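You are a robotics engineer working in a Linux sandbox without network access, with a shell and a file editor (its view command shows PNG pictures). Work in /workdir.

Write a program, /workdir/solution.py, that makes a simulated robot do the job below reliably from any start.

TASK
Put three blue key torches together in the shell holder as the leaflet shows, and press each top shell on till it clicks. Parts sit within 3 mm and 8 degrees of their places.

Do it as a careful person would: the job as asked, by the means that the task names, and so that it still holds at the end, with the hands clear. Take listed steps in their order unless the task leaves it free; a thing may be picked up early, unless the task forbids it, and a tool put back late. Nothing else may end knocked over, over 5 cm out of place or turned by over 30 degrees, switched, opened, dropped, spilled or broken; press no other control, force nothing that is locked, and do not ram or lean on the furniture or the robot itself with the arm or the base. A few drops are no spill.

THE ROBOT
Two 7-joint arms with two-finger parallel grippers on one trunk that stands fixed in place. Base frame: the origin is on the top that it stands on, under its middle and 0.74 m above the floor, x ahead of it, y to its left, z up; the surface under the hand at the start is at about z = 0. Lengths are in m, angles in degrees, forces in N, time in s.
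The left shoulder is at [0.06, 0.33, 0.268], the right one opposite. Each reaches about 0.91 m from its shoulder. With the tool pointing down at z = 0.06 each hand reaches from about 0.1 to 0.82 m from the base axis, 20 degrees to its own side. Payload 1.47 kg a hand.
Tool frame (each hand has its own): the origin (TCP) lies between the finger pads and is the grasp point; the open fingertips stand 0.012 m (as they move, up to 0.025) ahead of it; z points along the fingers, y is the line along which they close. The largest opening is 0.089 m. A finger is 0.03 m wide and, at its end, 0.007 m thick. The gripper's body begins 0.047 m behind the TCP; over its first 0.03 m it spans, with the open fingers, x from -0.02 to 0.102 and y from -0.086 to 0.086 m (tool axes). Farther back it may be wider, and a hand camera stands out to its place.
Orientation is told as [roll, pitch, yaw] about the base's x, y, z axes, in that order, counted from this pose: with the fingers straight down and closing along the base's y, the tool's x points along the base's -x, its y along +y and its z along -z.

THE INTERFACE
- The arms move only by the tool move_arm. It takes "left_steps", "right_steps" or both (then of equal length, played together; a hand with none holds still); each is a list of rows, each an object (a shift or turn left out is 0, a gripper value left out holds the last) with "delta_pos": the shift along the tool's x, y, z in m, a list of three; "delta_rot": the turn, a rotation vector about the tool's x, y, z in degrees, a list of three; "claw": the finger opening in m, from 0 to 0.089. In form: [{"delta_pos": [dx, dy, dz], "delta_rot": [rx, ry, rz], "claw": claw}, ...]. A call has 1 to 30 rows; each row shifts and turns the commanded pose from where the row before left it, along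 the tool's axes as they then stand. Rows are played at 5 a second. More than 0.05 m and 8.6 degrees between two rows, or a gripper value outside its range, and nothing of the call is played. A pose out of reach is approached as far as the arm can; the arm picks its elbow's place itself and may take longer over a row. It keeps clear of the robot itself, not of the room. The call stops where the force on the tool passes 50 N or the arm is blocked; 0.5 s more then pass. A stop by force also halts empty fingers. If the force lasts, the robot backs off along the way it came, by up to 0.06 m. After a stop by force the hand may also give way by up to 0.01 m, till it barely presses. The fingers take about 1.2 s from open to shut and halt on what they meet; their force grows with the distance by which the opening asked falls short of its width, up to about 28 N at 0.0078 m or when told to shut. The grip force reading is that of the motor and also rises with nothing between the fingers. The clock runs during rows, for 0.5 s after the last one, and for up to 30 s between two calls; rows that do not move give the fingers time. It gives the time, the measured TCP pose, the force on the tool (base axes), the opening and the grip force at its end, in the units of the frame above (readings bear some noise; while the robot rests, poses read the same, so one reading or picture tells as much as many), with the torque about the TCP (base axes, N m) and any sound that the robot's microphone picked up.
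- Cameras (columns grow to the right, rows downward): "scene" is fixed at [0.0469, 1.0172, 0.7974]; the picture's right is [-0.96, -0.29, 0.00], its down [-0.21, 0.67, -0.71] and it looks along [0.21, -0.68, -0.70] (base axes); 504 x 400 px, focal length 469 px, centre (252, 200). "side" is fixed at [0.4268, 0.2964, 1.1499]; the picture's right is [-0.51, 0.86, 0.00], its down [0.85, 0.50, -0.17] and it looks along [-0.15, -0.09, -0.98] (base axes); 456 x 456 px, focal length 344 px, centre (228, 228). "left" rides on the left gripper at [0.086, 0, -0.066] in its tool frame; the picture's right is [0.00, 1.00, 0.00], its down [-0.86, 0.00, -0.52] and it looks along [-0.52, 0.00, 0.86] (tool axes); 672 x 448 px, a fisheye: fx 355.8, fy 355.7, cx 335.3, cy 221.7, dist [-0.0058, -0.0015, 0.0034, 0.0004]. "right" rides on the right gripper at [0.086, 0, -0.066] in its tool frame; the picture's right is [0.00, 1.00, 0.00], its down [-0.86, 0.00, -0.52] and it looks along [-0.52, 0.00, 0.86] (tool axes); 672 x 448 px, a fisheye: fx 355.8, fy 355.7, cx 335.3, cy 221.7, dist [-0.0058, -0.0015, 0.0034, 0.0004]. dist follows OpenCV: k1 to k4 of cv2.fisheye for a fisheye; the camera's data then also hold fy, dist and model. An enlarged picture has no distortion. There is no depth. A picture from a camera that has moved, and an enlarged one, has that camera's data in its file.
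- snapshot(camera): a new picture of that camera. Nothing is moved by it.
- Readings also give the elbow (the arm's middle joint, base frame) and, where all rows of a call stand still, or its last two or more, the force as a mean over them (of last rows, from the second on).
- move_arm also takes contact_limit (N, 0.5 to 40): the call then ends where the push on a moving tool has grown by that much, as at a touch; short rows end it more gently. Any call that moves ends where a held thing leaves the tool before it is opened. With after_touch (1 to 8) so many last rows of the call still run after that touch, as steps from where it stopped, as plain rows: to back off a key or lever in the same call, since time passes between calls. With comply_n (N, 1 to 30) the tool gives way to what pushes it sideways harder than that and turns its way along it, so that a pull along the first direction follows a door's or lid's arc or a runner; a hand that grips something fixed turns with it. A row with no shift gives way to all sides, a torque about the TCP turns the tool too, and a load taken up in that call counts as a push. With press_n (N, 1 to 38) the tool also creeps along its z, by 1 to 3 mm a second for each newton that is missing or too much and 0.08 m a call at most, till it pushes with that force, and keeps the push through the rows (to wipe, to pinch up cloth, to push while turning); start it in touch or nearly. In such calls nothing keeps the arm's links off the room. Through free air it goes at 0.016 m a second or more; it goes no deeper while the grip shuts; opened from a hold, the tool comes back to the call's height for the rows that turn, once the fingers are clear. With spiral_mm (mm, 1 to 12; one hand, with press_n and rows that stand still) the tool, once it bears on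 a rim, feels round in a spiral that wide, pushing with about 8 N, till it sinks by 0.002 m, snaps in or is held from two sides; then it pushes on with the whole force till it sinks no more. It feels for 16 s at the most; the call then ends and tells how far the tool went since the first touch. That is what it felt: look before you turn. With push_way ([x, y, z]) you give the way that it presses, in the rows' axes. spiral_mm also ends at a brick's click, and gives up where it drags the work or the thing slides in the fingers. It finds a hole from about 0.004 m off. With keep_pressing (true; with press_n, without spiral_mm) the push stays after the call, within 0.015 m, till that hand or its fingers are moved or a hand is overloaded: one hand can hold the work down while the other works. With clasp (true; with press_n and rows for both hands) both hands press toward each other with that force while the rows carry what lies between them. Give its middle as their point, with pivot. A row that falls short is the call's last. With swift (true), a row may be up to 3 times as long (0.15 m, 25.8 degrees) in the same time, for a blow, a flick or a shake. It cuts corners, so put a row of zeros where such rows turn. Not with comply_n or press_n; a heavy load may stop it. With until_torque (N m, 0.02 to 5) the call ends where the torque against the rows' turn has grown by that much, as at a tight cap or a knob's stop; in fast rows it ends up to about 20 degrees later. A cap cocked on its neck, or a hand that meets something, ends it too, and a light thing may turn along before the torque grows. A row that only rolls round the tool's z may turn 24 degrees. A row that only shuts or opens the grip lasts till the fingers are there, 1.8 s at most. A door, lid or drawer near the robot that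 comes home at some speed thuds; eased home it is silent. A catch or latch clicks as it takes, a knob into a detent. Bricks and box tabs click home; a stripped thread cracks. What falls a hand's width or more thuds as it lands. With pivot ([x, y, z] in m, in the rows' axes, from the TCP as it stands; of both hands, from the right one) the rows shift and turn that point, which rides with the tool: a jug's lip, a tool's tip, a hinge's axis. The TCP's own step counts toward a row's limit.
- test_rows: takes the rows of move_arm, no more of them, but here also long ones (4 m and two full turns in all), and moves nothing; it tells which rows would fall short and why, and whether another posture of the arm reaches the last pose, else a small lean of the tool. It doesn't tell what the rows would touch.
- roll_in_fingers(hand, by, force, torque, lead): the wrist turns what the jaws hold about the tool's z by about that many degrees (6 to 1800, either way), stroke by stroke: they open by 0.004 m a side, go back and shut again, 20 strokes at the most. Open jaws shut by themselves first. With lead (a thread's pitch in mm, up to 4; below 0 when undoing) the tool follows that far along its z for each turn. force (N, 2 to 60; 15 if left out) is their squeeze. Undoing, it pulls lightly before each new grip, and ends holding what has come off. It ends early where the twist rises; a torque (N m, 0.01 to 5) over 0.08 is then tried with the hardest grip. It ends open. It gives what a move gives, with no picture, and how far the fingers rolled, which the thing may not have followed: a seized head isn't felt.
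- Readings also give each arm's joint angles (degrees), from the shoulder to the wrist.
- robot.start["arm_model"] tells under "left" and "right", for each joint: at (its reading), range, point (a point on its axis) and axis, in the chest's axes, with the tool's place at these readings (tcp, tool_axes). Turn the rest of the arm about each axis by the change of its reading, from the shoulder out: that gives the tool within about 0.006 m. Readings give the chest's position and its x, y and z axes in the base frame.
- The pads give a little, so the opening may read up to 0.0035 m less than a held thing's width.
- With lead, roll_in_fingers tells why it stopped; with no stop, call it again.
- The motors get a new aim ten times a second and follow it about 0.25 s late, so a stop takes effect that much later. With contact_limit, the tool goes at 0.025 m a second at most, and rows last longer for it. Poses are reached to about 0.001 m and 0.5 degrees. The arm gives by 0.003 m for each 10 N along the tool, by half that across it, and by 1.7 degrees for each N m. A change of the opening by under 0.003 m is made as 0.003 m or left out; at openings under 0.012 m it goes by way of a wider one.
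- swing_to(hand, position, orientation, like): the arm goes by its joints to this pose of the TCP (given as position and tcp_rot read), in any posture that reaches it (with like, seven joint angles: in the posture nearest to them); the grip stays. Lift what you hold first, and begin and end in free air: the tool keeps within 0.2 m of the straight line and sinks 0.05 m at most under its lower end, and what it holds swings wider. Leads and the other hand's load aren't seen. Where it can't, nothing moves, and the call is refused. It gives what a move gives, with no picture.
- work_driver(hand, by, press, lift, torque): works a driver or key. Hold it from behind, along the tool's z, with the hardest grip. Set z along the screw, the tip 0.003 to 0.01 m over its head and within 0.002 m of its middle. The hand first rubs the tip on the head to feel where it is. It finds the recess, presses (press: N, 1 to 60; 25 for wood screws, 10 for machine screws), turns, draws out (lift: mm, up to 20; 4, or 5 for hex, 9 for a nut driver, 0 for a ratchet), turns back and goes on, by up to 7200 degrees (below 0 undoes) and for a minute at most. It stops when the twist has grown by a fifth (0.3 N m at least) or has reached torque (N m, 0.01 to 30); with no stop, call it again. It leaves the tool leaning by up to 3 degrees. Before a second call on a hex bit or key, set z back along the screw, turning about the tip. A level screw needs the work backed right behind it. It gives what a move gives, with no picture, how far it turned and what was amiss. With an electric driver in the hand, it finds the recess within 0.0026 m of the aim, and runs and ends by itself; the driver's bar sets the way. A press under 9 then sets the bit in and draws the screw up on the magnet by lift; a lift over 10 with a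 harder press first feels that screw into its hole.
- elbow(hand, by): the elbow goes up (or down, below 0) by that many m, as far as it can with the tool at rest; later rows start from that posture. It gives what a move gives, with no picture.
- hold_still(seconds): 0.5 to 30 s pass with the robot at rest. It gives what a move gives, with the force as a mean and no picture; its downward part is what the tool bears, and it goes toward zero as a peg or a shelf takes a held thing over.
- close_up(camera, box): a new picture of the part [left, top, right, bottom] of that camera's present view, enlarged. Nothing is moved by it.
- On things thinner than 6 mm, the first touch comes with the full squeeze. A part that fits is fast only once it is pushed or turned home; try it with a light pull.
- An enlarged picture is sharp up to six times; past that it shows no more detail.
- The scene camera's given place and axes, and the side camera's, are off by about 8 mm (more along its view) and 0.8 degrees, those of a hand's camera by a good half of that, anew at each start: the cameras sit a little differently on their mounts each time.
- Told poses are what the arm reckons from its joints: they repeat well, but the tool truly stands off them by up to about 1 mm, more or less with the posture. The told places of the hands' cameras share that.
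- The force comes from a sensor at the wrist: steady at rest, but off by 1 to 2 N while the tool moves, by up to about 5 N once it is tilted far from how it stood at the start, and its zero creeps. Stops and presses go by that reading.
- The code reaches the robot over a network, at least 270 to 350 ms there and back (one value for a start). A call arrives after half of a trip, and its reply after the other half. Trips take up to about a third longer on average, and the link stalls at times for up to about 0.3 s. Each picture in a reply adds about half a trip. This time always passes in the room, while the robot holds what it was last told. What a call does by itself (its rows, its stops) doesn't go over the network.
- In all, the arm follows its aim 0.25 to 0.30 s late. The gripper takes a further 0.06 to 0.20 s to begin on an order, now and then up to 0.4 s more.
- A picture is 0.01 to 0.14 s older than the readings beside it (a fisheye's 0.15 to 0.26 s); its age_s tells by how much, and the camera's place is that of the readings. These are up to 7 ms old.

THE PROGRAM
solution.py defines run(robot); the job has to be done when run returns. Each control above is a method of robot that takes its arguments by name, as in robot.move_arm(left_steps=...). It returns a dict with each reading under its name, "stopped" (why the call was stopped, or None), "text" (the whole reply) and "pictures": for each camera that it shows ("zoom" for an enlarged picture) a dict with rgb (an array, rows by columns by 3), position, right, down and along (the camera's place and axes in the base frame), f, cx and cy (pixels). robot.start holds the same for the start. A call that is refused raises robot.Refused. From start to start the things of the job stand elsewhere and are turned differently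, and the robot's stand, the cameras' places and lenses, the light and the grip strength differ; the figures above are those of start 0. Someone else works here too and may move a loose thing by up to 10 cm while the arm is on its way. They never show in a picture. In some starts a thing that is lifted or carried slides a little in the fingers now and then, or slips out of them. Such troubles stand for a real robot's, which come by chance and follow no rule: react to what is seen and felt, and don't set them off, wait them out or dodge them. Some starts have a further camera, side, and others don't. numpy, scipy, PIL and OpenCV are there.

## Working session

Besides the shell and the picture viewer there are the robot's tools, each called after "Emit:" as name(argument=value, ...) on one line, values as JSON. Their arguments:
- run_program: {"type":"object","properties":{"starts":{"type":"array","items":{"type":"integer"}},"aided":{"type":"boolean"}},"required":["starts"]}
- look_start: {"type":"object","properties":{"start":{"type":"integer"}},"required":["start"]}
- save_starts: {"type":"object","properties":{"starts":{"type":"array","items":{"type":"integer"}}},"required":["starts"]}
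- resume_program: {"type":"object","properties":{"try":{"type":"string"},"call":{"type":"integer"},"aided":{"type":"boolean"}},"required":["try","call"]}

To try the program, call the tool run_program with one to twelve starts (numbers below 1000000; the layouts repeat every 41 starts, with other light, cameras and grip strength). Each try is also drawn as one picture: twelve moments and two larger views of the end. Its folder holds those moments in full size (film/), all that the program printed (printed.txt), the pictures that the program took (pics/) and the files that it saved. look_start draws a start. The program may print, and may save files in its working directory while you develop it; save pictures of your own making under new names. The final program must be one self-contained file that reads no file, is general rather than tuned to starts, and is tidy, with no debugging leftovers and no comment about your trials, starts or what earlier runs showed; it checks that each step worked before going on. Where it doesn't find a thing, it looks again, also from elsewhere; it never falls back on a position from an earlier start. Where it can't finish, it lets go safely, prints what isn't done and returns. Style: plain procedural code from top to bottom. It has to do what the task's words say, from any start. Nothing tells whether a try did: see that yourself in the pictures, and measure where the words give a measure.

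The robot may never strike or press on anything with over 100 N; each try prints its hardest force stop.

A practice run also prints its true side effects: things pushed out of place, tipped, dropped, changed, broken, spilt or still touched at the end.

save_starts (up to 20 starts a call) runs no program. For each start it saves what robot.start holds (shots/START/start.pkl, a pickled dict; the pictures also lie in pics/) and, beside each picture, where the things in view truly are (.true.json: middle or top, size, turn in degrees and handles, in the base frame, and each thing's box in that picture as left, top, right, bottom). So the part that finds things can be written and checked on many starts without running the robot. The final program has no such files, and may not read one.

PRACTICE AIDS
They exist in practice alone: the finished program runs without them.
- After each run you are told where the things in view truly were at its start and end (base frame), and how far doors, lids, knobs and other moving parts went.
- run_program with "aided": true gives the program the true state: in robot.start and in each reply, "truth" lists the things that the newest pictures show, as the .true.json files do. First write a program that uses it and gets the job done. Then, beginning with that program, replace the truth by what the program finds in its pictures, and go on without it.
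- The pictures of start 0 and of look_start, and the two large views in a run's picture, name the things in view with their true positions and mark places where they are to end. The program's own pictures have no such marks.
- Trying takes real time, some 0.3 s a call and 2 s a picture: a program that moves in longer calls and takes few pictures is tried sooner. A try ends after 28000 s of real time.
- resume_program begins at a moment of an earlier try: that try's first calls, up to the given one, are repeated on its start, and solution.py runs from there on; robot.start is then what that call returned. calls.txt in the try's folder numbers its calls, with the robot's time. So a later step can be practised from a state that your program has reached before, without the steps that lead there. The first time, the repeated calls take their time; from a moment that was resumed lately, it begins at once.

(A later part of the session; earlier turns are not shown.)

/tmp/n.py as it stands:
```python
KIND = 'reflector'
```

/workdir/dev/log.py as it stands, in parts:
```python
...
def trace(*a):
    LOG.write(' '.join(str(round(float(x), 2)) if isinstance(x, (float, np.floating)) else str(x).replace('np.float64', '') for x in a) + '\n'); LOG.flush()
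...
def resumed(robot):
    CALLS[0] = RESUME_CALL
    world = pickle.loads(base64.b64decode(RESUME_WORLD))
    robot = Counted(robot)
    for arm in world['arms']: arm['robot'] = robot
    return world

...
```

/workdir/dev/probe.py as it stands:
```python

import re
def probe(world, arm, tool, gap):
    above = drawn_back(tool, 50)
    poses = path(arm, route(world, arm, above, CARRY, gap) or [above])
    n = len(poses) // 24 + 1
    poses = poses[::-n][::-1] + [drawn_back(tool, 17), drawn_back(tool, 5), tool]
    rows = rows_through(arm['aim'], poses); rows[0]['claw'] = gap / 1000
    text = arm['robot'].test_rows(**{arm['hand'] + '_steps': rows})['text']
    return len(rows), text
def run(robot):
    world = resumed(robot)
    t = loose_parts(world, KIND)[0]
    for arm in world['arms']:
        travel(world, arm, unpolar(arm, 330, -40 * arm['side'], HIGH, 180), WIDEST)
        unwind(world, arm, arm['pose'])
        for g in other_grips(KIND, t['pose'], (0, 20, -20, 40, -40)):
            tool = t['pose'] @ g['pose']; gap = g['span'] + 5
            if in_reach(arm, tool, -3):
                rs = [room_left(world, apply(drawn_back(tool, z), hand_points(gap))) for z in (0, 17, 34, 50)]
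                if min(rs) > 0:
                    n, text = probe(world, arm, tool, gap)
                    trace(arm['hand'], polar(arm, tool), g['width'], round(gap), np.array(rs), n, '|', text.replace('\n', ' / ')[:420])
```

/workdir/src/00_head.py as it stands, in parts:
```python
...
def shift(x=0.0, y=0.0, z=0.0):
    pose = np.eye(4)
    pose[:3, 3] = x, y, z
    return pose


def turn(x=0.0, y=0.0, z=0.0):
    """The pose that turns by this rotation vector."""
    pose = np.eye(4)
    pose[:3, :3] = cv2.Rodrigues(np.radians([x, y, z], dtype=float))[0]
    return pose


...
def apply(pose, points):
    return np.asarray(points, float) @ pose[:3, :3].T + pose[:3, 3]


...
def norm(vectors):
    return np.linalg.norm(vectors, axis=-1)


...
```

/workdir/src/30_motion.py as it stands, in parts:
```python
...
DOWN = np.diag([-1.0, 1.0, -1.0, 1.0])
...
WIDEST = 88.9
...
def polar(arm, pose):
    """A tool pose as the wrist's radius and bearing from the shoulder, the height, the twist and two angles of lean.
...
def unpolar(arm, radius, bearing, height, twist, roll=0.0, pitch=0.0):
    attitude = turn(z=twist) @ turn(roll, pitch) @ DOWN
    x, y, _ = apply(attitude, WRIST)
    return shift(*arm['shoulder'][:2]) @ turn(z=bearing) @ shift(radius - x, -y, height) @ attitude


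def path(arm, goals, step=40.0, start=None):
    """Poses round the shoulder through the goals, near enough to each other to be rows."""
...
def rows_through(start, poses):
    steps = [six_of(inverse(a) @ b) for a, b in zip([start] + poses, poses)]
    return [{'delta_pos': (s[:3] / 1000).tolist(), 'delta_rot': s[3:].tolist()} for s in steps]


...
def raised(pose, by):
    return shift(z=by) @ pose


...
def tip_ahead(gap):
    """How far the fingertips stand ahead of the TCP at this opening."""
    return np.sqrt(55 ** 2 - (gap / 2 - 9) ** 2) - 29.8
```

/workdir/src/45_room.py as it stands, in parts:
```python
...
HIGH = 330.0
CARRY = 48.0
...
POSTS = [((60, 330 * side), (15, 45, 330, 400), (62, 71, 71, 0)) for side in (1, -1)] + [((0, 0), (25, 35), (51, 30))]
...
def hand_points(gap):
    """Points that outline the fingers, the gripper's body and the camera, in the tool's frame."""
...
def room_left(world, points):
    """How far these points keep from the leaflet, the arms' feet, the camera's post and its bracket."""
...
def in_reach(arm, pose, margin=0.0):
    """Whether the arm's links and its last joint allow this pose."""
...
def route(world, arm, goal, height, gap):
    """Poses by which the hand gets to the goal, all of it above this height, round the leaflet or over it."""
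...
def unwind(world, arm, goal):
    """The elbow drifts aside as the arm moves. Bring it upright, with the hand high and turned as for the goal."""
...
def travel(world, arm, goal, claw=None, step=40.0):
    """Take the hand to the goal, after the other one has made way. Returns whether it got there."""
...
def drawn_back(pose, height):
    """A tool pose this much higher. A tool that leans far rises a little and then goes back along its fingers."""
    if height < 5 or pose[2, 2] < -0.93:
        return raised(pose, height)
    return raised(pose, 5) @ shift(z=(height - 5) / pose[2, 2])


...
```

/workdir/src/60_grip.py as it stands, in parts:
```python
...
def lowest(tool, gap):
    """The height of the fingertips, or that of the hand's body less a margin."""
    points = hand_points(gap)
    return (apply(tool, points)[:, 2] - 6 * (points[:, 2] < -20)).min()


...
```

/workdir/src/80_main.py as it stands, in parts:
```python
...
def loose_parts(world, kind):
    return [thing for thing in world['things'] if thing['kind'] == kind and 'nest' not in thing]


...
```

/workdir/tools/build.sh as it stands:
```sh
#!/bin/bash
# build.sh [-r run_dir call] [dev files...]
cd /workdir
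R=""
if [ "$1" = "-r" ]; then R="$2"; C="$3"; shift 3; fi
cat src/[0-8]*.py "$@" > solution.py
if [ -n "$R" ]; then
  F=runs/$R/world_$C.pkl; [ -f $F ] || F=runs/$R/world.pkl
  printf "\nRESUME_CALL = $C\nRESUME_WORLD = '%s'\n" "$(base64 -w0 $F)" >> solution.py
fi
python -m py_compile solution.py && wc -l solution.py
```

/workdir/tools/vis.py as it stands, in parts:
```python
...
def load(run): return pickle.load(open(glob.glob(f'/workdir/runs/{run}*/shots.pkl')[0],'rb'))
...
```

```bash
cd /workdir; grep -n "saved at\|button\|NO WAY\|FAILED" runs/033_start12/log.txt | cut -c1-220 | sed -n 1,90p; ls runs/033_start12 | head -50
```

```text
30:  found button [452.97  59.01   0.14   0.51   0.48  73.79] 73.8 0.67
34:  found button [ 203.16  390.25    0.51   -0.1    -1.96 -163.8 ] -163.82 0.57
52:  found button [ 27.18 246.48  -0.44   0.22   0.55  92.67] 92.68 0.69
57:=== saved at call 82 cpu 41.02
72:=== saved at call 103 cpu 46.35
88:=== saved at call 131 cpu 51.79
104:=== saved at call 156 cpu 59.69
134:=== saved at call 197 cpu 64.5
149:=== saved at call 218 cpu 67.4
164:=== saved at call 238 cpu 70.4
180:=== saved at call 258 cpu 76.16
191:=== saved at call 279 cpu 77.77
207:=== saved at call 299 cpu 82.98
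217:=== saved at call 314 cpu 84.27
233:=== saved at call 334 cpu 89.73
234:button to 0 left price 1.79 relay
235:[80]   look button left [ 202.62  390.16   -0.37   -0.32    0.06 -164.4 ] moved [ 0.53 -0.08 -0.87 -1.41  0.04 -0.59] [0.85, 0.85, 0.45]
241:  laid button [ 272.5   281.27   -0.15    0.61    0.48 -134.94]
243:=== saved at call 353 cpu 90.69
244:button to 0 left price 0.0 
246:[81]   look button left [ 271.05  280.08    0.44   -0.58   -0.09 -135.2 ] moved [-0.8   0.73  0.44 -0.11 -0.45 -0.07] [0.8, 0.8, 0.25]
255:  left button 1.65 spare 2.05 nudge (0, 0)
259:  check button [-0.22 -0.42 -0.44 -0.16  0.42 -0.72] 0.7 
261:=== saved at call 377 cpu 96.7
262:button to 1 right price 3.99 relay
263:[85]   look button right [452.63  59.44   0.9   -0.09  -0.26  74.25] moved [ 0.32  0.45  0.75 -0.86 -0.21  0.46] [0.75, 0.75, 0.42]
269:  laid button [351.41 280.93   0.91  -0.31  -0.34  -0.04]
271:=== saved at call 395 cpu 97.62
272:button to 1 right price 0.0 
273:[86]   look button right [350.97 280.22   0.65   0.04  -1.27  -0.44] moved [ 0.97  0.27  0.65  0.04 -1.27 -0.31] [0.76, 0.76, 0.45]
282:  left button 1.21 spare 2.03 nudge (0, 0)
285:  check button [-0.34 -0.15 -0.69  0.93 -0.38 -1.64] 0.69 
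288:=== saved at call 416 cpu 103.95
289:button to 2 left price 11.58 relay
290:[90]   look button left [ 28.15 246.65  -0.1    0.27  -0.17  92.41] moved [ 0.12 -0.97  0.34 -0.43 -0.48 -0.26] [0.77, 0.77, 0.45]
293:  GRIP FAILED
295:=== saved at call 427 cpu 104.87
296:button to 2 left price 15.2 relay
297:[91]   look button left [ 27.96 246.03  -0.26   0.3    0.01  92.46] moved [-0.61  0.22 -0.15  0.13  0.09  0.05] [0.75, 0.75, 0.35]
300:  GRIP FAILED
302:=== saved at call 434 cpu 105.66
303:NO WAY button
306:[93] [94] [95] [96] hunt button [324.19 119.82  18.  ] 45 [] False
307:hunt button [324.19 119.82  18.  ] 45 [] False
308:[97] [98] [99] hunt button [324.    39.82  18.  ] 45 [] False
311:hunt button [324.    39.82  18.  ] 45 [(0.28), (0.07)] [355.9   39.07   6.08 -20.42  -2.64 -90.81]
312:[100] [101] [102] hunt button [324.38 199.82  18.  ] 45 [] False
313:hunt button [324.38 199.82  18.  ] 45 [] False
314:[103] [104] [105] hunt button [298.84 -64.83  18.  ] 45 [] False
315:hunt button [298.84 -64.83  18.  ] 45 [] False
316:[106] [107] [108] hunt button [ 297.74 -119.97   18.  ] 45 [] False
317:hunt button [ 297.74 -119.97   18.  ] 45 [] False
318:[109] [110] [111] hunt button [ 296.66 -176.16   18.  ] 45 [] False
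319:hunt button [ 296.66 -176.16   18.  ] 45 [] False
321:  found button [ 27.59 247.1   -0.46   0.22   0.27  92.56] 92.56 0.69
322:button to 2 left price 11.22 relay
323:[117]   look button left [ 27.78 245.89   0.15   0.26  -0.12  92.44] moved [-1.22 -0.13  0.6  -0.23 -0.27 -0.12] [0.79, 0.79, 0.35]
326:  GRIP FAILED
328:=== saved at call 490 cpu 426.24
329:button to 2 right price 11.52 relay
331:[118]   look button right [ 26.68 246.07  -0.4   -0.29   0.35  92.7 ] moved [ 0.22  1.09 -0.55 -0.03  0.65  0.26] [0.81, 0.81, 0.27]
334:  GRIP FAILED
336:=== saved at call 504 cpu 427.16
337:button to 2 right price 14.98 relay
338:[119]   look button right [ 26.86 246.06  -0.15  -0.23   0.36  92.61] moved [-0.02 -0.18  0.25  0.04 -0.04 -0.09] [0.82, 0.82, 0.26]
341:  GRIP FAILED
343:=== saved at call 512 cpu 427.89
344:button to 2 left price 15.47 relay
345:[120]   look button left [ 28.   246.64  -0.27   0.37   0.04  92.58] moved [ 0.53 -1.17 -0.11  0.17 -0.58 -0.03] [0.77, 0.77, 0.33]
348:  GRIP FAILED
350:=== saved at call 522 cpu 428.77
351:NO WAY button
367:  check button [ 0.23 -0.32  0.15 -0.24 -0.03 -0.57] 0.57 
370:=== saved at call 545 cpu 436.81
384:  check button [ 0.89  0.39 -0.89  0.32 -0.34 -1.18] 0.53 
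388:=== saved at call 565 cpu 444.79
392:  check button [ 0.3  -0.19 -0.13 -0.18  0.19  0.05] 0.54 
409:=== saved at call 592 cpu 453.41
412:  check button [ 0.83  0.34 -0.76  0.2   0.09 -1.  ] 0.56 
430:=== saved at call 619 cpu 461.69
calls.txt
film
film.png
log.txt
meta.pkl
pics
printed.txt
solution.py
world_103.pkl
world_131.pkl
world_156.pkl
world_197.pkl
world_218.pkl
world_238.pkl
world_258.pkl
world_279.pkl
world_299.pkl
world_314.pkl
world_334.pkl
world_353.pkl
world_377.pkl
world_395.pkl
world_416.pkl
world_427.pkl
world_434.pkl
world_490.pkl
world_504.pkl
world_512.pkl
world_522.pkl
world_545.pkl
world_565.pkl
world_592.pkl
world_619.pkl
world_82.pkl
```

```bash
cd /workdir; echo "KIND = 'button'" > /tmp/n.py; tools/build.sh -r 033_start12 416 dev/log.py /tmp/n.py dev/probe.py; sed -n 289,350p runs/033_start12/log.txt | cut -c1-200
```

```text
1865 solution.py
button to 2 left price 11.58 relay
[90]   look button left [ 28.15 246.65  -0.1    0.27  -0.17  92.41] moved [ 0.12 -0.97  0.34 -0.43 -0.48 -0.26] [0.77, 0.77, 0.45]
    lower 5 [ -9.79 -12.34  25.49] [-0.08  0.14  0.06] [ 0.7 -0.5  0.3] 25.5
  gripped 25.49 25.5 [ 0.7 -0.5  0.3] [ -9.79 -12.34  25.49]
  GRIP FAILED
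  opened 25.5 [ 0.82 -0.56  0.25]
=== saved at call 427 cpu 104.87
button to 2 left price 15.2 relay
[91]   look button left [ 27.96 246.03  -0.26   0.3    0.01  92.46] moved [-0.61  0.22 -0.15  0.13  0.09  0.05] [0.75, 0.75, 0.35]
    lower 5 [ -8.72 -12.3   26.34] [ 0.16  0.15 -0.09] [ 0.7 -0.6  0.7] 25.2
  gripped 26.34 25.2 [ 0.7 -0.6  0.7] [ -8.72 -12.3   26.34]
  GRIP FAILED
  opened 25.2 [ 0.61 -0.58  0.62]
=== saved at call 434 cpu 105.66
NO WAY button
  unwind left stopped in row 6 (left hand): the arm was blocked (arm near the robot's body); the commanded pose is now the measured one [79.0, -49.8, 37.2, 153.7, 10.5, 101.6, -31.3] [180.88 -37.43 19
[92]   unwind left None [79.6, -39.5, -61.3, 145.5, -3.3, 57.4, -90.4] [356.12 -10.39 193.46  72.91   0.    31.  ]
[93] [94] [95] [96] hunt button [324.19 119.82  18.  ] 45 [] False
hunt button [324.19 119.82  18.  ] 45 [] False
[97] [98] [99] hunt button [324.    39.82  18.  ] 45 [] False
   confirm [354.68  39.05  13.74 -20.42  -2.64 -90.81] 0.41 0.34 rise -7.67 turned 9.48
   confirm [359.57  48.84  -1.21 -21.65 -27.06  67.05] 0.28 0.23 rise 2.33 turned 13.89
hunt button [324.    39.82  18.  ] 45 [(0.28), (0.07)] [355.9   39.07   6.08 -20.42  -2.64 -90.81]
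[100] [101] [102] hunt button [324.38 199.82  18.  ] 45 [] False
hunt button [324.38 199.82  18.  ] 45 [] False
[103] [104] [105] hunt button [298.84 -64.83  18.  ] 45 [] False
hunt button [298.84 -64.83  18.  ] 45 [] False
[106] [107] [108] hunt button [ 297.74 -119.97   18.  ] 45 [] False
hunt button [ 297.74 -119.97   18.  ] 45 [] False
[109] [110] [111] hunt button [ 296.66 -176.16   18.  ] 45 [] False
hunt button [ 296.66 -176.16   18.  ] 45 [] False
[112] [113] [114] [115] [116] identify pink [ 29.59 245.3 ] [('butt', (0.69)), ('butt', (0.31)), ('butt', (0.23)), ('butt', (0.3)), ('butt', (0.29)), ('butt', (0.23)), ('butt', (0.21)), ('butt', (0.19
  found button [ 27.59 247.1   -0.46   0.22   0.27  92.56] 92.56 0.69
button to 2 left price 11.22 relay
[117]   look button left [ 27.78 245.89   0.15   0.26  -0.12  92.44] moved [-1.22 -0.13  0.6  -0.23 -0.27 -0.12] [0.79, 0.79, 0.35]
    lower 5 [ -8.56 -11.33  25.13] [-0.07  0.06 -0.07] [ 0.7 -0.1  0.2] 25.5
  gripped 25.13 25.5 [ 0.7 -0.1  0.2] [ -8.56 -11.33  25.13]
  GRIP FAILED
  opened 25.5 [ 0.61 -0.11  0.27]
=== saved at call 490 cpu 426.24
button to 2 right price 11.52 relay
  unwind right None [164.9, -102.3, -108.6, 141.6, -137.2, 34.0, 30.2] [314.1   75.16  75.46 217.24  -0.1   58.  ]
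[118]   look button right [ 26.68 246.07  -0.4   -0.29   0.35  92.7 ] moved [ 0.22  1.09 -0.55 -0.03  0.65  0.26] [0.81, 0.81, 0.27]
    lower 5 [ 2.2  -5.39  8.79] [-0.08  0.22 -0.02] [ 0.4 -0.1  0. ] 24.9
  gripped 8.79 24.9 [ 0.4 -0.1  0. ] [ 2.2  -5.39  8.79]
  GRIP FAILED
  opened 24.9 [ 0.38 -0.14 -0.01]
=== saved at call 504 cpu 427.16
button to 2 right price 14.98 relay
[119]   look button right [ 26.86 246.06  -0.15  -0.23   0.36  92.61] moved [-0.02 -0.18  0.25  0.04 -0.04 -0.09] [0.82, 0.82, 0.26]
    lower 5 [ 2.31 -4.99  8.45] [-0.03  0.05 -0.01] [0.3 0.1 0.1] 24.9
  gripped 8.45 24.9 [0.3 0.1 0.1] [ 2.31 -4.99  8.45]
  GRIP FAILED
  opened 24.9 [0.29 0.03 0.02]
=== saved at call 512 cpu 427.89
button to 2 left price 15.47 relay
[120]   look button left [ 28.   246.64  -0.27   0.37   0.04  92.58] moved [ 0.53 -1.17 -0.11  0.17 -0.58 -0.03] [0.77, 0.77, 0.33]
    lower 5 [ -9.72 -12.19  25.9 ] [-0.1   0.03 -0.05] [0.7 0.  0.6] 25.5
  gripped 25.9 25.5 [0.7 0.  0.6] [ -9.72 -12.19  25.9 ]
  GRIP FAILED
  opened 25.5 [ 0.82 -0.01  0.61]
=== saved at call 522 cpu 428.77
```

Emit:
resume_program(try="033_start12", call=416)

```text
start 12: the program ran to its end; ended at 908 s after 16 calls; force stops 0; side effects: none; picture: runs/036_start12/film.png
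truly, at the start (base frame, m): bottom shell middle [0.292, 0.316, 0.01], turned -19.0 degrees; cell module middle [0.383, 0.472, 0.009], turned 39.0 degrees; lamp reflector middle [0.093, 0.001, 0.011], turned 86.0 degrees; large button middle [0.453, 0.059, 0.004], turned 74.0 degrees; swivel ring middle [0.276, -0.064, 0.013], turned -1.0 degrees; bottom shell middle [0.288, 0.452, 0.01], turned -66.0 degrees; cell module middle [0.209, 0.559, 0.009], turned -120.0 degrees; lamp reflector middle [0.173, 0.181, 0.012], turned -108.0 degrees; large button middle [0.203, 0.391, 0.004], turned -164.0 degrees; swivel ring middle [0.275, -0.12, 0.013], turned -1.0 degrees; bottom shell middle [0.411, 0.531, 0.01], turned -3.0 degrees; cell module middle [0.438, 0.233, 0.009], turned -135.0 degrees; lamp reflector middle [0.148, -0.038, 0.012], turned 24.0 degrees; swivel ring middle [0.274, -0.176, 0.013], turned -1.0 degrees; top shell middle [0.155, -0.194, 0.008], turned -109.0 degrees; top shell middle [0.458, -0.199, 0.008], turned 175.0 degrees
truly, at the end (base frame, m): bottom shell middle [0.335, 0.122, 0.018], turned 1.0 degrees; cell module middle [0.328, 0.036, 0.024], turned 1.0 degrees; lamp reflector middle [0.366, 0.2, 0.024], turned 0.0 degrees; large button middle [0.343, 0.135, 0.024], turned -39.0 degrees; swivel ring middle [0.276, -0.064, 0.013], turned -1.0 degrees; bottom shell middle [0.335, 0.042, 0.018], turned 1.0 degrees; cell module middle [0.327, 0.117, 0.024], turned 0.0 degrees; lamp reflector middle [0.365, 0.119, 0.024], turned 0.0 degrees; large button middle [0.343, 0.055, 0.024], turned -38.0 degrees; swivel ring middle [0.275, -0.12, 0.013], turned -1.0 degrees; bottom shell middle [0.335, 0.204, 0.018], turned 0.0 degrees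; cell module middle [0.327, 0.198, 0.024], turned 0.0 degrees; lamp reflector middle [0.366, 0.04, 0.024], turned 1.0 degrees; large button middle [0.027, 0.246, 0.004], turned 92.0 degrees; swivel ring middle [0.274, -0.176, 0.013], turned -1.0 degrees; top shell middle [0.155, -0.194, 0.008], turned -109.0 degrees
```

```bash
cd /workdir; wc -l runs/036_start12/log.txt; cut -c1-330 runs/036_start12/log.txt | head -80
```

```text
5 runs/036_start12/log.txt
left [295.74 -79.27  26.36  11.67  -0.59  58.  ] 11.9 18 [ 3.03 13.02 16.75 24.13] 25 | left hand would fall short: row 24, 25 (row 24: the arm would meet the robot's body; short by 0.008 m and 0.0 degrees; no clear posture reaches the last pose from here; it does with the tool turned by [12.0, -1.0, -9.0] degrees about the base
left [ 238.83 -120.97   29.34  173.49    0.53  -36.  ] 11.9 18 [ 2.42  5.98 15.34 26.92] 16 | left hand would fall short: row 14, 15, 16 (row 14: the arm would meet the robot's body; short by 0.008 m and 0.0 degrees; no clear posture reaches the last pose from here; it does with the tool turned by [15.0, 19.0, 18.0] degrees abou
left [275.77 -64.07  26.36  16.47  -0.59  58.  ] 11.9 18 [ 2.13  7.65 25.03 45.27] 20 | left hand would fall short: row 18, 19, 20 (row 18: the arm would meet the robot's body; short by 0.012 m and 0.0 degrees; no clear posture reaches the last pose from here)
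right [373.52  81.52  26.36 210.88  -0.59  58.  ] 11.9 18 [ 3.03 13.02 16.75 24.13] 21 | right hand would fall short: row 20, 21 (row 20: the arm would meet the robot's body; short by 0.008 m and 0.0 degrees; no clear posture reaches the last pose from here; it does with the tool turned by [12.0, -1.0, -9.0] degrees about the ba
right [429.27  73.69  26.36 238.71  -0.59  58.  ] 11.9 18 [ 2.13  7.65 25.03 45.27] 23 | right hand would fall short: row 21, 22, 23 (row 21: the arm would meet the robot's body; short by 0.01 m and 0.0 degrees; no clear posture reaches the last pose from here)
```

View /workdir/runs/036_start12/film.png

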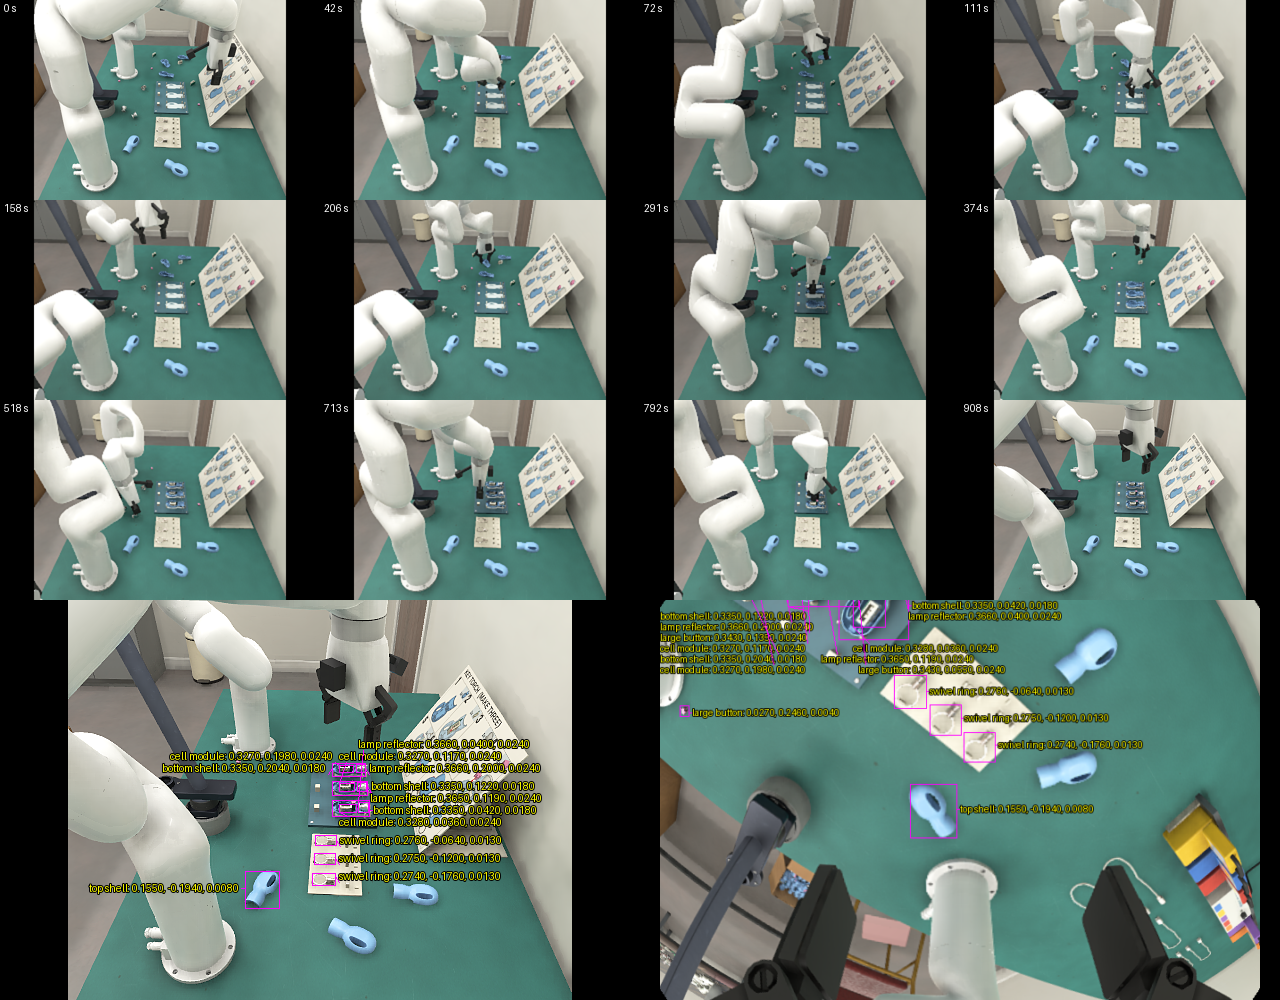

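```bash
cd /workdir; ls runs | tail -8; cat runs/03[45]*/log.txt | grep "|" | sed 's/.*| //' | sed 's/[0-9.]\+/N/g' | sort | uniq -c | sort -rn | head -20 | cut -c1-420; python - <<'E'
import pickle
s=pickle.load(open('shots/0/start.pkl','rb')) if __import__('os').path.exists('shots/0/start.pkl') else None
print(s['arm_model']['left'] if s else None)
E
ls shots
```

```text
032_start5
033_start11
033_start12
033_start13
033_start9
034_start9
035_start9
036_start12
     28 every row is in reach
      2 right hand would fall short: row N, N (row N: the arm would meet the robot's body; short by N m and N degrees; no clear posture reaches the last pose from here; it does with the tool turned by [-N, N, N] degrees about the base axes)
      2 left hand would fall short: row N, N (row N: the arm would meet the robot's body; short by N m and N degrees; no clear posture reaches the last pose from here; it does with the tool turned by [-N, N, N] degrees about the base axes)
      1 right hand would fall short: row N, N, N (row N: the arm would meet the robot's body; short by N m and N degrees; no clear posture reaches the last pose from here)
      1 left hand would fall short: row N, N, N (row N: the arm would meet the robot's body; short by N m and N degrees; no clear posture reaches the last pose from here)
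{'at': [-34.87, -20.72, 4.78, 121.68, 1.7, 78.95, 149.26], 'range': [[-175.0, 175.0], [-116.0, 118.0], [-175.0, 175.0], [-3.0, 181.0], [-175.0, 175.0], [-95.0, 178.0], [-175.0, 175.0]], 'point': [[0.06, 0.33, 0.0], [0.06, 0.33, 0.0], [-0.025, 0.2707, 0.2741], [0.0176, 0.2951, 0.2926], [0.3205, 0.4725, 0.3031], [0.3205, 0.4725, 0.3031], [0.3859, 0.5113, 0.2062]], 'axis': [[0.0, 0.0, -1.0], [-0.5717, 0.8205, 0.0], [0.2903, 0.2022, -0.9353], [-0.5058, 0.8622, 0.0295], [-0.8438, -0.5015, 0.1912], [-0.5109, 0.8597, 0.0003], [-0.0003, -0.0005, 1.0]], 'slides': [False, False, False, False, False, False, False], 'tcp': [0.3859, 0.5114, 0.0564], 'tool_axes': [[-1.0, 0.0002, -0.0003], [0.0002, 1.0, 0.0005], [0.0003, 0.0005, -1.0]]}
0
1
10
11
12
13
14
15
16
17
18
19
2
3
4
5
6
7
8
9
```

```bash
cd /workdir; cat tools/plan.py; ls shots/0 shots/0/pics; python - <<'E'
import json,glob,numpy as np
rows=[]
for s in range(20):
    seen=[]
    for f in glob.glob(f'shots/{s}/pics/*.true.json'):
        d=json.load(open(f))
        d=d if isinstance(d,list) else d.get('things',d)
        for t in d:
            m=np.array(t.get('middle',t.get('top')))*1000
            if not any(np.linalg.norm(m-q)<1 and n==t['name'] for n,q in seen): seen.append((t['name'],m))
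    for n,m in seen:
        rows.append((min(np.hypot(m[0]-60,m[1]-330),np.hypot(m[0]-60,m[1]+330)),np.hypot(m[0],m[1]),s,n,m.round()))
print('foot');[print(round(r[0]),r[2:]) for r in sorted(rows,key=lambda r:r[0])[:12]]
print('post');[print(round(r[1]),r[2:]) for r in sorted(rows,key=lambda r:r[1])[:12]]
print('minx');[print(r[2:]) for r in sorted(rows,key=lambda r:r[4][0])[:8]]
print(len(rows))
E
```

```text
exec(open('/workdir/tools/vis.py').read())
import time
def trace(*a): pass
np.set_printoptions(suppress=True,precision=1,linewidth=200)
def first_world(run,s):
    fs=glob.glob(f'/workdir/runs/{run}_start{s}/world_*.pkl')
    return pickle.load(open(min(fs,key=lambda f:int(f.split('_')[-1][:-4])),'rb'))
def simulate(w):
    notes=[]
    for kind in KINDS:
        for n in range(9):
            nests=nests_lacking(w,kind)
            if not nests: break
            t=time.time(); c=next_move(w,loose_parts(w,kind),nests); t=time.time()-t
            if c is None:
                notes.append('NOWAY %s %s nests %s'%(kind,[(x['pose'][:2,3].round().tolist(),round(yaw_of(x['pose']))) for x in w['things'] if x['kind']==kind and 'nest' not in x],nests))
                for x,nest in zip([x for x in w['things'] if x['kind']==kind and 'nest' not in x],nests): x.update(nest=nest,pose=nest_pose(w,nest)@KINDS[kind]['seat'])
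                break
            thing,way,nest=c
            for a in w['arms']: a['parked']=a is not way['arm']
            if 'release' in way:
                notes.append('%s:%s%d/%.1f'%(thing['kind'][:3],way['arm']['hand'][0],norm(polar(way['arm'],thing['pose']@way['pose'])[4:]),way['price'])+('<%.0f>'%(way['span']-way['width']) if way['span']>way['width']+2 else '')+(' %.0fs'%t if t>5 else ''))
                thing['pose']=stop_for(w,thing,way,[nest_pose(w,nest)@KINDS[kind]['seat']])@way['rest']
            else:
                if way['price']>3: notes.append('(%s %.1f)'%(kind[:3],way['price']))
                thing.update(nest=nest,pose=nest_pose(w,nest)@KINDS[kind]['seat'])
    return notes
if __name__=='__main__':
    for run,s in [('020',s) for s in range(2,7)]+[('025',s) for s in range(7,19)]:
        if len(sys.argv)>1 and s%2!=int(sys.argv[1]): continue
        print(s,' '.join(simulate(first_world(run,s))),flush=True)
shots/0:
pics
start.pkl

shots/0/pics:
000_left.json
000_left.png
000_left.true.json
000_right.json
000_right.png
000_right.true.json
000_scene.json
000_scene.png
000_scene.true.json
000_side.json
000_side.png
000_side.true.jsonTraceback (most recent call last):
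  File "<stdin>", line 9, in <module>
TypeError: unsupported operand type(s) for *: 'NoneType' and 'int'
```

```bash
cd /workdir; head -c 700 shots/0/pics/000_side.true.json; echo; python - <<'E'
import json,glob,numpy as np
rows=[]
for s in range(20):
    seen=[]
    for f in glob.glob(f'shots/{s}/pics/*.true.json'):
        d=json.load(open(f))
        d=d if isinstance(d,list) else d.get('things',d)
        for t in d:
            k=[v for k,v in t.items() if isinstance(v,list) and len(v)==3 and k!='size']
            if not k: continue
            m=np.array(k[0])*1000
            if not any(np.linalg.norm(m-q)<1 and n==t['name'] for n,q in seen): seen.append((t['name'],m))
    for n,m in seen:
        rows.append((min(np.hypot(m[0]-60,m[1]-330),np.hypot(m[0]-60,m[1]+330)),np.hypot(m[0],m[1]),s,n,m.round()))
print('foot');[print(round(r[0]),r[2:]) for r in sorted(rows,key=lambda r:r[0])[:12]]
print('post');[print(round(r[1]),r[2:]) for r in sorted(rows,key=lambda r:r[1])[:12]]
print('minx');[print(r[2:]) for r in sorted(rows,key=lambda r:r[4][0])[:8]]
print(len(rows))
E
```

```text
{"time_s": 0.0, "things": [{"name": "bottom shell", "centre": [0.299, 0.538, 0.01], "size": [0.088, 0.044, 0.019], "yaw": 149.0, "tilt": 0, "foot_top_z": [0.0, 0.019], "box": [299, 282, 317, 300]}, {"name": "cell module", "centre": [0.462, 0.151, 0.009], "size": [0.038, 0.018, 0.018], "yaw": 101.0, "tilt": 0, "foot_top_z": [0.0, 0.018], "box": [178, 268, 191, 275]}, {"name": "lamp reflector", "centre": [0.245, 0.347, 0.012], "size": [0.022, 0.028, 0.028], "yaw": -34.0, "tilt": 15, "foot_top_z": [-0.005, 0.029], "box": [264, 242, 273, 250]}, {"name": "large button", "centre": [0.395, 0.118, 0.004], "size": [0.013, 0.012, 0.008], "yaw": 59.0, "tilt": 0, "foot_top_z": [0.0, 0.008]}, {"name":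 "s
foot
101 (10, 'lamp reflector', array([ 126., -253.,   12.]))
104 (19, 'cell module', array([154., 375.,   9.]))
108 (4, 'cell module', array([ 51., 438.,   9.]))
109 (6, 'cell module', array([139., 405.,   9.]))
115 (4, 'large button', array([175., 322.,   4.]))
120 (0, 'cell module', array([174., 293.,   9.]))
122 (5, 'lamp reflector', array([165., 393.,  12.]))
123 (13, 'large button', array([167., 270.,   4.]))
132 (17, 'cell module', array([113., 451.,   9.]))
136 (17, 'cell module', array([187., 380.,   9.]))
137 (2, 'lamp reflector', array([170., 411.,  12.]))
138 (14, 'bottom shell', array([157., 232.,  10.]))
post
76 (9, 'lamp reflector', array([68., 35., 12.]))
82 (13, 'lamp reflector', array([56., 60., 12.]))
91 (11, 'lamp reflector', array([ 65., -63.,  12.]))
93 (12, 'lamp reflector', array([93.,  1., 11.]))
105 (15, 'lamp reflector', array([103., -19.,  12.]))
105 (4, 'lamp reflector', array([86., 61., 12.]))
107 (6, 'top shell', array([104., -27.,   8.]))
133 (4, 'swivel ring', array([113., -70.,  13.]))
135 (19, 'lamp reflector', array([109.,  79.,  12.]))
136 (1, 'swivel ring', array([135., -18.,  13.]))
149 (5, 'lamp reflector', array([145.,  36.,  12.]))
151 (11, 'lamp reflector', array([151.,  12.,  12.]))
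minx
(9, 'bottom shell', array([  4., 502.,  10.]))
(4, 'cell module', array([ 51., 438.,   9.]))
(11, 'top shell', array([  51., -163.,    8.]))
(13, 'lamp reflector', array([56., 60., 12.]))
(11, 'lamp reflector', array([ 65., -63.,  12.]))
(9, 'lamp reflector', array([68., 35., 12.]))
(10, 'top shell', array([  70., -150.,    8.]))
(3, 'bottom shell', array([ 83., 513.,  10.]))
320
```

```bash
cd /workdir; cat > dev/probe2.py <<'E'

def probe(world, arm, tool, gap):
    above = drawn_back(tool, 50)
    poses = path(arm, route(world, arm, above, CARRY, gap) or [above])
    n = len(poses) // 24 + 1
    poses = poses[::-n][::-1] + [drawn_back(tool, 17), drawn_back(tool, 5), tool]
    rows = rows_through(arm['aim'], poses); rows[0]['claw'] = gap / 1000
    text = arm['robot'].test_rows(**{arm['hand'] + '_steps': rows})['text']
    return len(rows), text
def run(robot):
    world = resumed(robot)
    t = loose_parts(world, KIND)[0]
    middle = apply(t['pose'], [0, 0, 3.8])
    for arm in world['arms']:
        travel(world, arm, unpolar(arm, 330, -40 * arm['side'], HIGH, 180), WIDEST)
        unwind(world, arm, arm['pose'])
        for az in range(-170, -40, 10):
            for lean in (24, 30, 36, 42, 48, 54, 60, 66, 72, -24, -30, -36):
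                sign = np.sign(lean)
                for half in (0, 180):
                    tips = shift(*middle) @ turn(z=az + half) @ shift(z=-2 - 4 * np.cos(np.radians(lean))) @ turn(y=lean) @ shift(-11 * sign)
                    tool = tips @ DOWN @ shift(z=-tip_ahead(12))
                    back = -tool[:2, 2]
                    if back @ [np.cos(np.radians(az)), np.sin(np.radians(az))] < 0: continue
                    sunk = max(0.3 - lowest(tool, 12), 0)
                    if sunk > 7: continue
                    tool = raised(tool, sunk)
                    pts = apply(tool, hand_points(18))
                    foot = (norm(pts[:, :2] - POSTS[0][0]) - np.interp(pts[:, 2], *POSTS[0][1:]))
                    p = polar(arm, tool)
                    if foot.min() > 3 and p[0] < 640 and abs(p[3] - 180) < 172:
                        n, text = probe(world, arm, tool, 18)
                        trace(arm['hand'], az, lean, p[:4], 'foot', foot.min(), 'room', room_left(world, pts), in_reach(arm, tool), n, '|', text.replace('\n', ' / ').replace(' hand would fall short:', '')[:200])
E
echo "KIND = 'button'" > /tmp/n.py; tools/build.sh -r 033_start12 416 dev/log.py /tmp/n.py dev/probe2.py
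```

```text
1875 solution.py
```

Emit:
resume_program(try="033_start12", call=416)

```text
start 12: the program ran to its end; ended at 929 s after 70 calls; force stops 0; side effects: none; picture: runs/037_start12/film.png
truly, at the start (base frame, m): bottom shell middle [0.292, 0.316, 0.01], turned -19.0 degrees; cell module middle [0.383, 0.472, 0.009], turned 39.0 degrees; lamp reflector middle [0.093, 0.001, 0.011], turned 86.0 degrees; large button middle [0.453, 0.059, 0.004], turned 74.0 degrees; swivel ring middle [0.276, -0.064, 0.013], turned -1.0 degrees; bottom shell middle [0.288, 0.452, 0.01], turned -66.0 degrees; cell module middle [0.209, 0.559, 0.009], turned -120.0 degrees; lamp reflector middle [0.173, 0.181, 0.012], turned -108.0 degrees; large button middle [0.203, 0.391, 0.004], turned -164.0 degrees; swivel ring middle [0.275, -0.12, 0.013], turned -1.0 degrees; bottom shell middle [0.411, 0.531, 0.01], turned -3.0 degrees; cell module middle [0.438, 0.233, 0.009], turned -135.0 degrees; lamp reflector middle [0.148, -0.038, 0.012], turned 24.0 degrees; swivel ring middle [0.274, -0.176, 0.013], turned -1.0 degrees; top shell middle [0.155, -0.194, 0.008], turned -109.0 degrees; top shell middle [0.458, -0.199, 0.008], turned 175.0 degrees
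truly, at the end (base frame, m): bottom shell middle [0.335, 0.122, 0.018], turned 1.0 degrees; cell module middle [0.328, 0.036, 0.024], turned 1.0 degrees; lamp reflector middle [0.366, 0.2, 0.024], turned 0.0 degrees; large button middle [0.343, 0.135, 0.024], turned -39.0 degrees; swivel ring middle [0.276, -0.064, 0.013], turned -1.0 degrees; bottom shell middle [0.335, 0.042, 0.018], turned 1.0 degrees; cell module middle [0.327, 0.117, 0.024], turned 0.0 degrees; lamp reflector middle [0.365, 0.119, 0.024], turned 0.0 degrees; large button middle [0.343, 0.055, 0.024], turned -38.0 degrees; swivel ring middle [0.275, -0.12, 0.013], turned -1.0 degrees; bottom shell middle [0.335, 0.204, 0.018], turned 0.0 degrees; cell module middle [0.327, 0.198, 0.024], turned 0.0 degrees; lamp reflector middle [0.366, 0.04, 0.024], turned 1.0 degrees; large button middle [0.027, 0.246, 0.004], turned 92.0 degrees; swivel ring middle [0.274, -0.176, 0.013], turned -1.0 degrees; top shell middle [0.155, -0.194, 0.008], turned -109.0 degrees
```

```bash
cd /workdir; wc -l runs/037_start12/log.txt; sed 's/the arm would meet the robot.s body/BODY/; s/ and 0.0 degrees//; s/no clear posture reaches the last pose from here/NOPOST/; s/; it does with.*//' runs/037_start12/log.txt | cut -c1-200 | head -120
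```

```text
59 runs/037_start12/log.txt
left -170 60 [ 287.33 -154.55   26.28  344.55] foot 3.55 room 3.55 False 18 | left row 7, 8, 9, 10, 11, 12, 13, 14, 15, 16, 17, 18 (row 7: BODY; short by 0.007 m and 1.0 degrees; NOPOST)
left -170 66 [ 300.81 -155.26   25.73  345.26] foot 4.01 room 4.01 False 20 | left row 9, 10, 11, 12, 13, 14, 15, 16, 17, 18, 19, 20 (row 9: BODY; short by 0.05 m and 7.0 degrees; NOPOST)
left -160 60 [ 297.24 -146.92   26.28  346.92] foot 3.27 room 3.27 False 19 | left row 9, 10, 11, 12, 13, 14, 15, 16, 17, 18, 19 (row 9: BODY; short by 0.051 m and 8.0 degrees; NOPOST)
left -160 66 [ 310.85 -147.5    25.73  347.5 ] foot 4.18 room 4.18 False 20 | left row 9, 10, 11, 12, 13, 14, 15, 16, 17, 18, 19, 20 (row 9: BODY; short by 0.03 m and 5.0 degrees; NOPOST)
left -150 60 [ 305.47 -139.45   26.28  349.45] foot 3.82 room 3.82 False 19 | left row 9, 10, 11, 12, 13, 14, 15, 16, 17, 18, 19 (row 9: BODY; short by 0.031 m and 5.0 degrees; NOPOST
left -150 66 [ 319.2  -139.91   25.73  349.91] foot 5.09 room 5.09 False 20 | left row 10, 11, 12, 13, 14, 15, 16, 17, 18, 19, 20 (row 10: BODY; short by 0.043 m and 7.0 degrees; NOPOST
left -140 54 [ 295.6  -131.66   27.6   351.66] foot 3.54 room 3.54 False 18 | left row 9, 10, 11, 12, 13, 14, 15, 16, 17, 18 (row 9: BODY; short by 0.031 m and 5.0 degrees; NOPOST
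left -120 -30 [ 215.66 -116.45   29.8   176.45] foot 3.55 room 3.55 True 26 | left row 24, 25 (row 24: BODY; short by 0.007 m; NOPOST
left -120 -36 [ 240.13 -116.81   29.73  176.81] foot 4.24 room 4.24 True 15 | left row 14, 15 (row 14: BODY; short by 0.013 m; NOPOST
left -110 -30 [ 216.23 -110.6    29.8   180.6 ] foot 4.81 room 4.81 True 25 | left row 24 (row 24: BODY; short by 0.006 m; another posture of the arm reaches the last pose)
left -110 -36 [ 240.74 -110.54   29.73  180.54] foot 5.49 room 5.49 True 25 | every row is in reach
left -100 -36 [ 239.64 -104.26   29.73  184.26] foot 3.43 room 3.43 True 16 | every row is in reach
left -80 54 [293.97 -89.16  27.6    9.16] foot 3.14 room -6.0 False 26 | every row is in reach
left -80 60 [310.25 -88.67  26.28   8.67] foot 4.69 room -6.72 False 26 | every row is in reach
left -80 66 [324.06 -88.3   25.73   8.3 ] foot 6.15 room -2.29 False 26 | left row 15, 16, 17, 18, 19, 20, 21, 22, 23, 24, 25, 26 (row 15: BODY; short by 0.005 m and 2.0 degrees; another posture of th
left -70 60 [303.28 -81.29  26.28  11.29] foot 3.58 room 3.58 True 25 | left row 24, 25 (row 24: BODY; short by 0.005 m; NOPOST
left -70 66 [316.98 -80.8   25.73  10.8 ] foot 4.75 room -2.29 True 26 | left row 26 (row 26: BODY; short by 0.004 m; NOPOST
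left -60 60 [294.56 -73.78  26.28  13.78] foot 3.27 room 3.27 True 25 | left row 24, 25 (row 24: BODY; short by 0.017 m; NOPOST)
left -60 66 [308.13 -73.16  25.73  13.16] foot 4.06 room 4.06 True 25 | left row 24, 25 (row 24: BODY; short by 0.011 m; NOPOST
left -50 60 [284.19 -66.1   26.28  16.1 ] foot 3.72 room 3.72 True 20 | left row 18, 19, 20 (row 18: BODY; short by 0.004 m; NOPOST)
left -50 66 [297.63 -65.35  25.73  15.35] foot 4.1 room 4.1 True 21 | left row 20, 21 (row 20: BODY; short by 0.023 m; NOPOST
right -170 60 [595.97 115.81  26.28  74.19] foot 3.55 room 3.55 False 21 | right row 16, 17, 19, 20, 21 (row 16: BODY; short by 0.011 m and 1.0 degrees; NOPOST)
right -170 66 [599.92 117.09  25.73  72.91] foot 4.01 room 4.01 False 21 | right row 14, 15, 16, 17, 18, 19, 20, 21 (row 14: the arm would meet the other arm; short by 0.01 m and 1.0 degrees; NOPOST)
right -160 60 [556.61 116.58  26.28  83.42] foot 3.27 room 3.27 False 20 | right row 16, 17, 18, 19, 20 (row 16: BODY; short by 0.012 m and 1.0 degrees; NOPOST)
right -160 66 [558.38 118.    25.73  82.  ] foot 4.18 room 4.18 False 20 | right row 16, 17, 18, 19, 20 (row 16: BODY; short by 0.037 m and 3.0 degrees; NOPOST)
right -150 60 [516.51 116.7   26.28  93.3 ] foot 3.82 room 3.82 False 18 | right row 14, 15, 16, 17, 18 (row 14: BODY; short by 0.023 m and 2.0 degrees; NOPOST
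right -150 66 [515.89 118.25  25.73  91.75] foot 5.09 room 5.09 False 20 | right row 16, 17, 18, 19, 20 (row 16: BODY; short by 0.072 m and 7.0 degrees; NOPOST
right -140 54 [481.09 114.1   27.6  105.9 ] foot 3.54 room 3.54 False 16 | right row 12, 13, 14, 15, 16 (row 12: BODY; short by 0.073 m and 8.0 degrees; NOPOST)
right -140 60 [476.84 116.01  26.28 103.99] foot 5.15 room 5.15 False 17 | right row 12, 13, 14, 15, 16, 17 (row 12: BODY; short by 0.058 m and 6.0 degrees; NOPOST)
right -140 66 [473.66 117.65  25.73 102.35] foot 6.67 room 6.67 False 18 | right row 12, 13, 14, 15, 16, 17, 18 (row 12: BODY; short by 0.046 m and 5.0 degrees; NOPOST
right -130 54 [446.49 112.4   27.6  117.6 ] foot 5.43 room 5.43 False 25 | right row 11, 12, 13, 14, 15, 16, 17, 18, 19, 20, 21, 22, 23, 24, 25 (row 11: the arm would meet the other arm; short by 0.02
right -130 60 [439.1  114.31  26.28 115.69] foot 7.18 room 7.18 False 26 | right row 11, 12, 13, 14, 15, 16, 17, 18, 19, 20, 21, 22, 23, 24, 25, 26 (row 11: the arm would meet the other arm; short by 
right -130 66 [433.23 115.97  25.73 114.03] foot 8.85 room 8.85 False 15 | right row 6, 7, 8, 9, 10, 11, 12, 13, 14, 15 (row 6: the arm would meet the other arm; short by 0.035 m and 5.0 degrees; anot
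right -120 54 [415.6  109.63  27.6  130.37] foot 8.02 room 8.02 False 25 | right row 11, 12, 13, 14, 15, 16, 17, 18, 19, 20, 21, 22, 23, 24, 25 (row 11: the arm would meet the other arm; short by 0.01
right -120 60 [405.12 111.41  26.28 128.59] foot 9.8 room 9.8 False 25 | right row 11, 12, 13, 14, 15, 16, 17, 18, 19, 20, 21, 22, 23, 24, 25 (row 11: the arm would meet the other arm; short by 0.014 
right -120 66 [396.56 112.98  25.73 127.02] foot 11.51 room 1.21 False 26 | right row 12, 13, 14, 15, 16, 17, 18, 19, 20, 21, 22, 23, 24, 25, 26 (row 12: the arm would meet the other arm; short by 0.0
right -120 -30 [476.69 101.62  29.8  318.38] foot 3.55 room 3.55 False 19 | right row 17, 18, 19 (row 17: BODY; short by 0.005 m; NOPOST
right -120 -36 [458.66 103.66  29.73 316.34] foot 4.24 room 4.24 False 23 | right row 14, 15, 16, 17, 18, 19, 20, 21, 22, 23 (row 14: the arm would meet the other arm; short by 0.004 m and 1.0 degrees
right -110 54 [390.33 105.74  27.6  144.26] foot 9.25 room -16.89 False 24 | right row 11, 12, 13, 14, 15, 16, 17, 18, 19, 20, 21, 22, 23, 24 (row 11: the arm would meet the other arm; short by 0.012 
right -110 60 [377.08 107.2   26.28 142.8 ] foot 11.03 room -7.55 False 24 | right row 12, 13, 14, 15, 16, 17, 18, 19, 20, 21, 22, 23, 24 (row 12: the arm would meet the other arm; short by 0.021 m an
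right -110 66 [366.06 108.52  25.73 141.48] foot 12.72 room -9.21 False 25 | right row 14, 15, 16, 17, 18, 19, 20, 21, 22, 23, 24, 25 (row 14: BODY; short by 0.021 m and 4.0 degrees; NOPOST
right -110 -30 [463.87  99.44  29.8  330.56] foot 4.81 room 4.81 False 19 | every row is in reach
right -110 -36 [442.69 101.    29.73 329.  ] foot 5.49 room 5.49 False 24 | right row 16, 17, 18, 19, 20, 21, 22, 23, 24 (row 16: the arm would meet the other arm; short by 0.048 m and 12.0 degrees; a
right -100 54 [372.67 100.81  27.6  159.19] foot 7.21 room -5.23 False 24 | right row 13, 14, 15, 16, 17, 18, 19, 20, 21, 22, 23, 24 (row 13: the arm would meet the other arm; short by 0.038 m and 6.0
right -100 60 [357.32 101.75  26.28 158.25] foot 9.0 room -21.96 False 25 | right row 16, 17, 18, 19, 20, 21, 22, 23, 24, 25 (row 16: BODY; short by 0.036 m; NOPOST
right -100 66 [344.39 102.61  25.73 157.39] foot 10.7 room -16.31 False 25 | right row 15, 16, 17, 18, 19, 20, 21, 22, 23, 24, 25 (row 15: BODY; short by 0.018 m and 3.0 degrees; NOPOST
right -100 -36 [431.8   97.86  29.73 342.14] foot 3.43 room 3.43 False 20 | every row is in reach
right -90 54 [364.29  95.16  27.6  174.84] foot 4.81 room -11.2 False 25 | right row 14, 15, 16, 17, 20, 22, 23, 24, 25 (row 14: the arm would meet the other arm; short by 0.017 m and 3.0 degrees; NOP
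right -90 60 [347.88  95.41  26.28 174.59] foot 6.53 room -26.79 False 18 | right row 15, 16, 17, 18 (row 15: BODY; short by 0.036 m and 5.0 degrees; NOPOST
right -90 66 [333.99  95.63  25.73 174.37] foot 8.17 room -19.37 False 15 | right row 11, 12, 13, 14, 15 (row 11: BODY; short by 0.051 m; NOPOST
right -80 54 [366.09  89.32  27.6  190.68] foot 3.14 room -6.0 False 19 | every row is in reach
right -80 60 [349.91  88.82  26.28 191.18] foot 4.69 room -6.72 False 19 | every row is in reach
right -80 66 [336.22  88.36  25.73 191.64] foot 6.15 room -2.29 False 20 | right row 19, 20 (row 19: BODY; short by 0.017 m; another posture of the arm reaches the last pose)
right -70 60 [363.13  82.73  26.28 207.27] foot 3.58 room 3.58 True 21 | right row 21 (row 21: BODY; short by 0.007 m; NOPOST
right -70 66 [350.78  81.69  25.73 208.31] foot 4.75 room -2.29 True 21 | every row is in reach
right -60 60 [386.04  77.69  26.28 222.31] foot 3.27 room 3.27 True 22 | right row 21, 22 (row 21: BODY; short by 0.015 m; NOPOST
right -60 66 [375.84  76.26  25.73 223.74] foot 4.06 room 4.06 True 23 | right row 22, 23 (row 22: BODY; short by 0.01 m; NOPOST
right -50 60 [416.42  73.95  26.28 236.05] foot 3.72 room 3.72 True 23 | right row 22, 23 (row 22: BODY; short by 0.027 m; NOPOST
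right -50 66 [408.79  72.32  25.73 237.68] foot 4.1 room 4.1 True 24 | right row 23, 24 (row 23: BODY; short by 0.022 m; NOPOST
```

```bash
cd /workdir; python - <<'E'
import cv2,glob,numpy as np
fs=['shots/0/pics/000_side.png','shots/0/pics/000_scene.png','shots/12/pics/000_scene.png']
ims=[cv2.resize(cv2.imread(f),(700,620),interpolation=cv2.INTER_CUBIC) for f in fs]
cv2.imwrite('v/m.png',np.hstack(ims))
E
```

```text
(no output)
```

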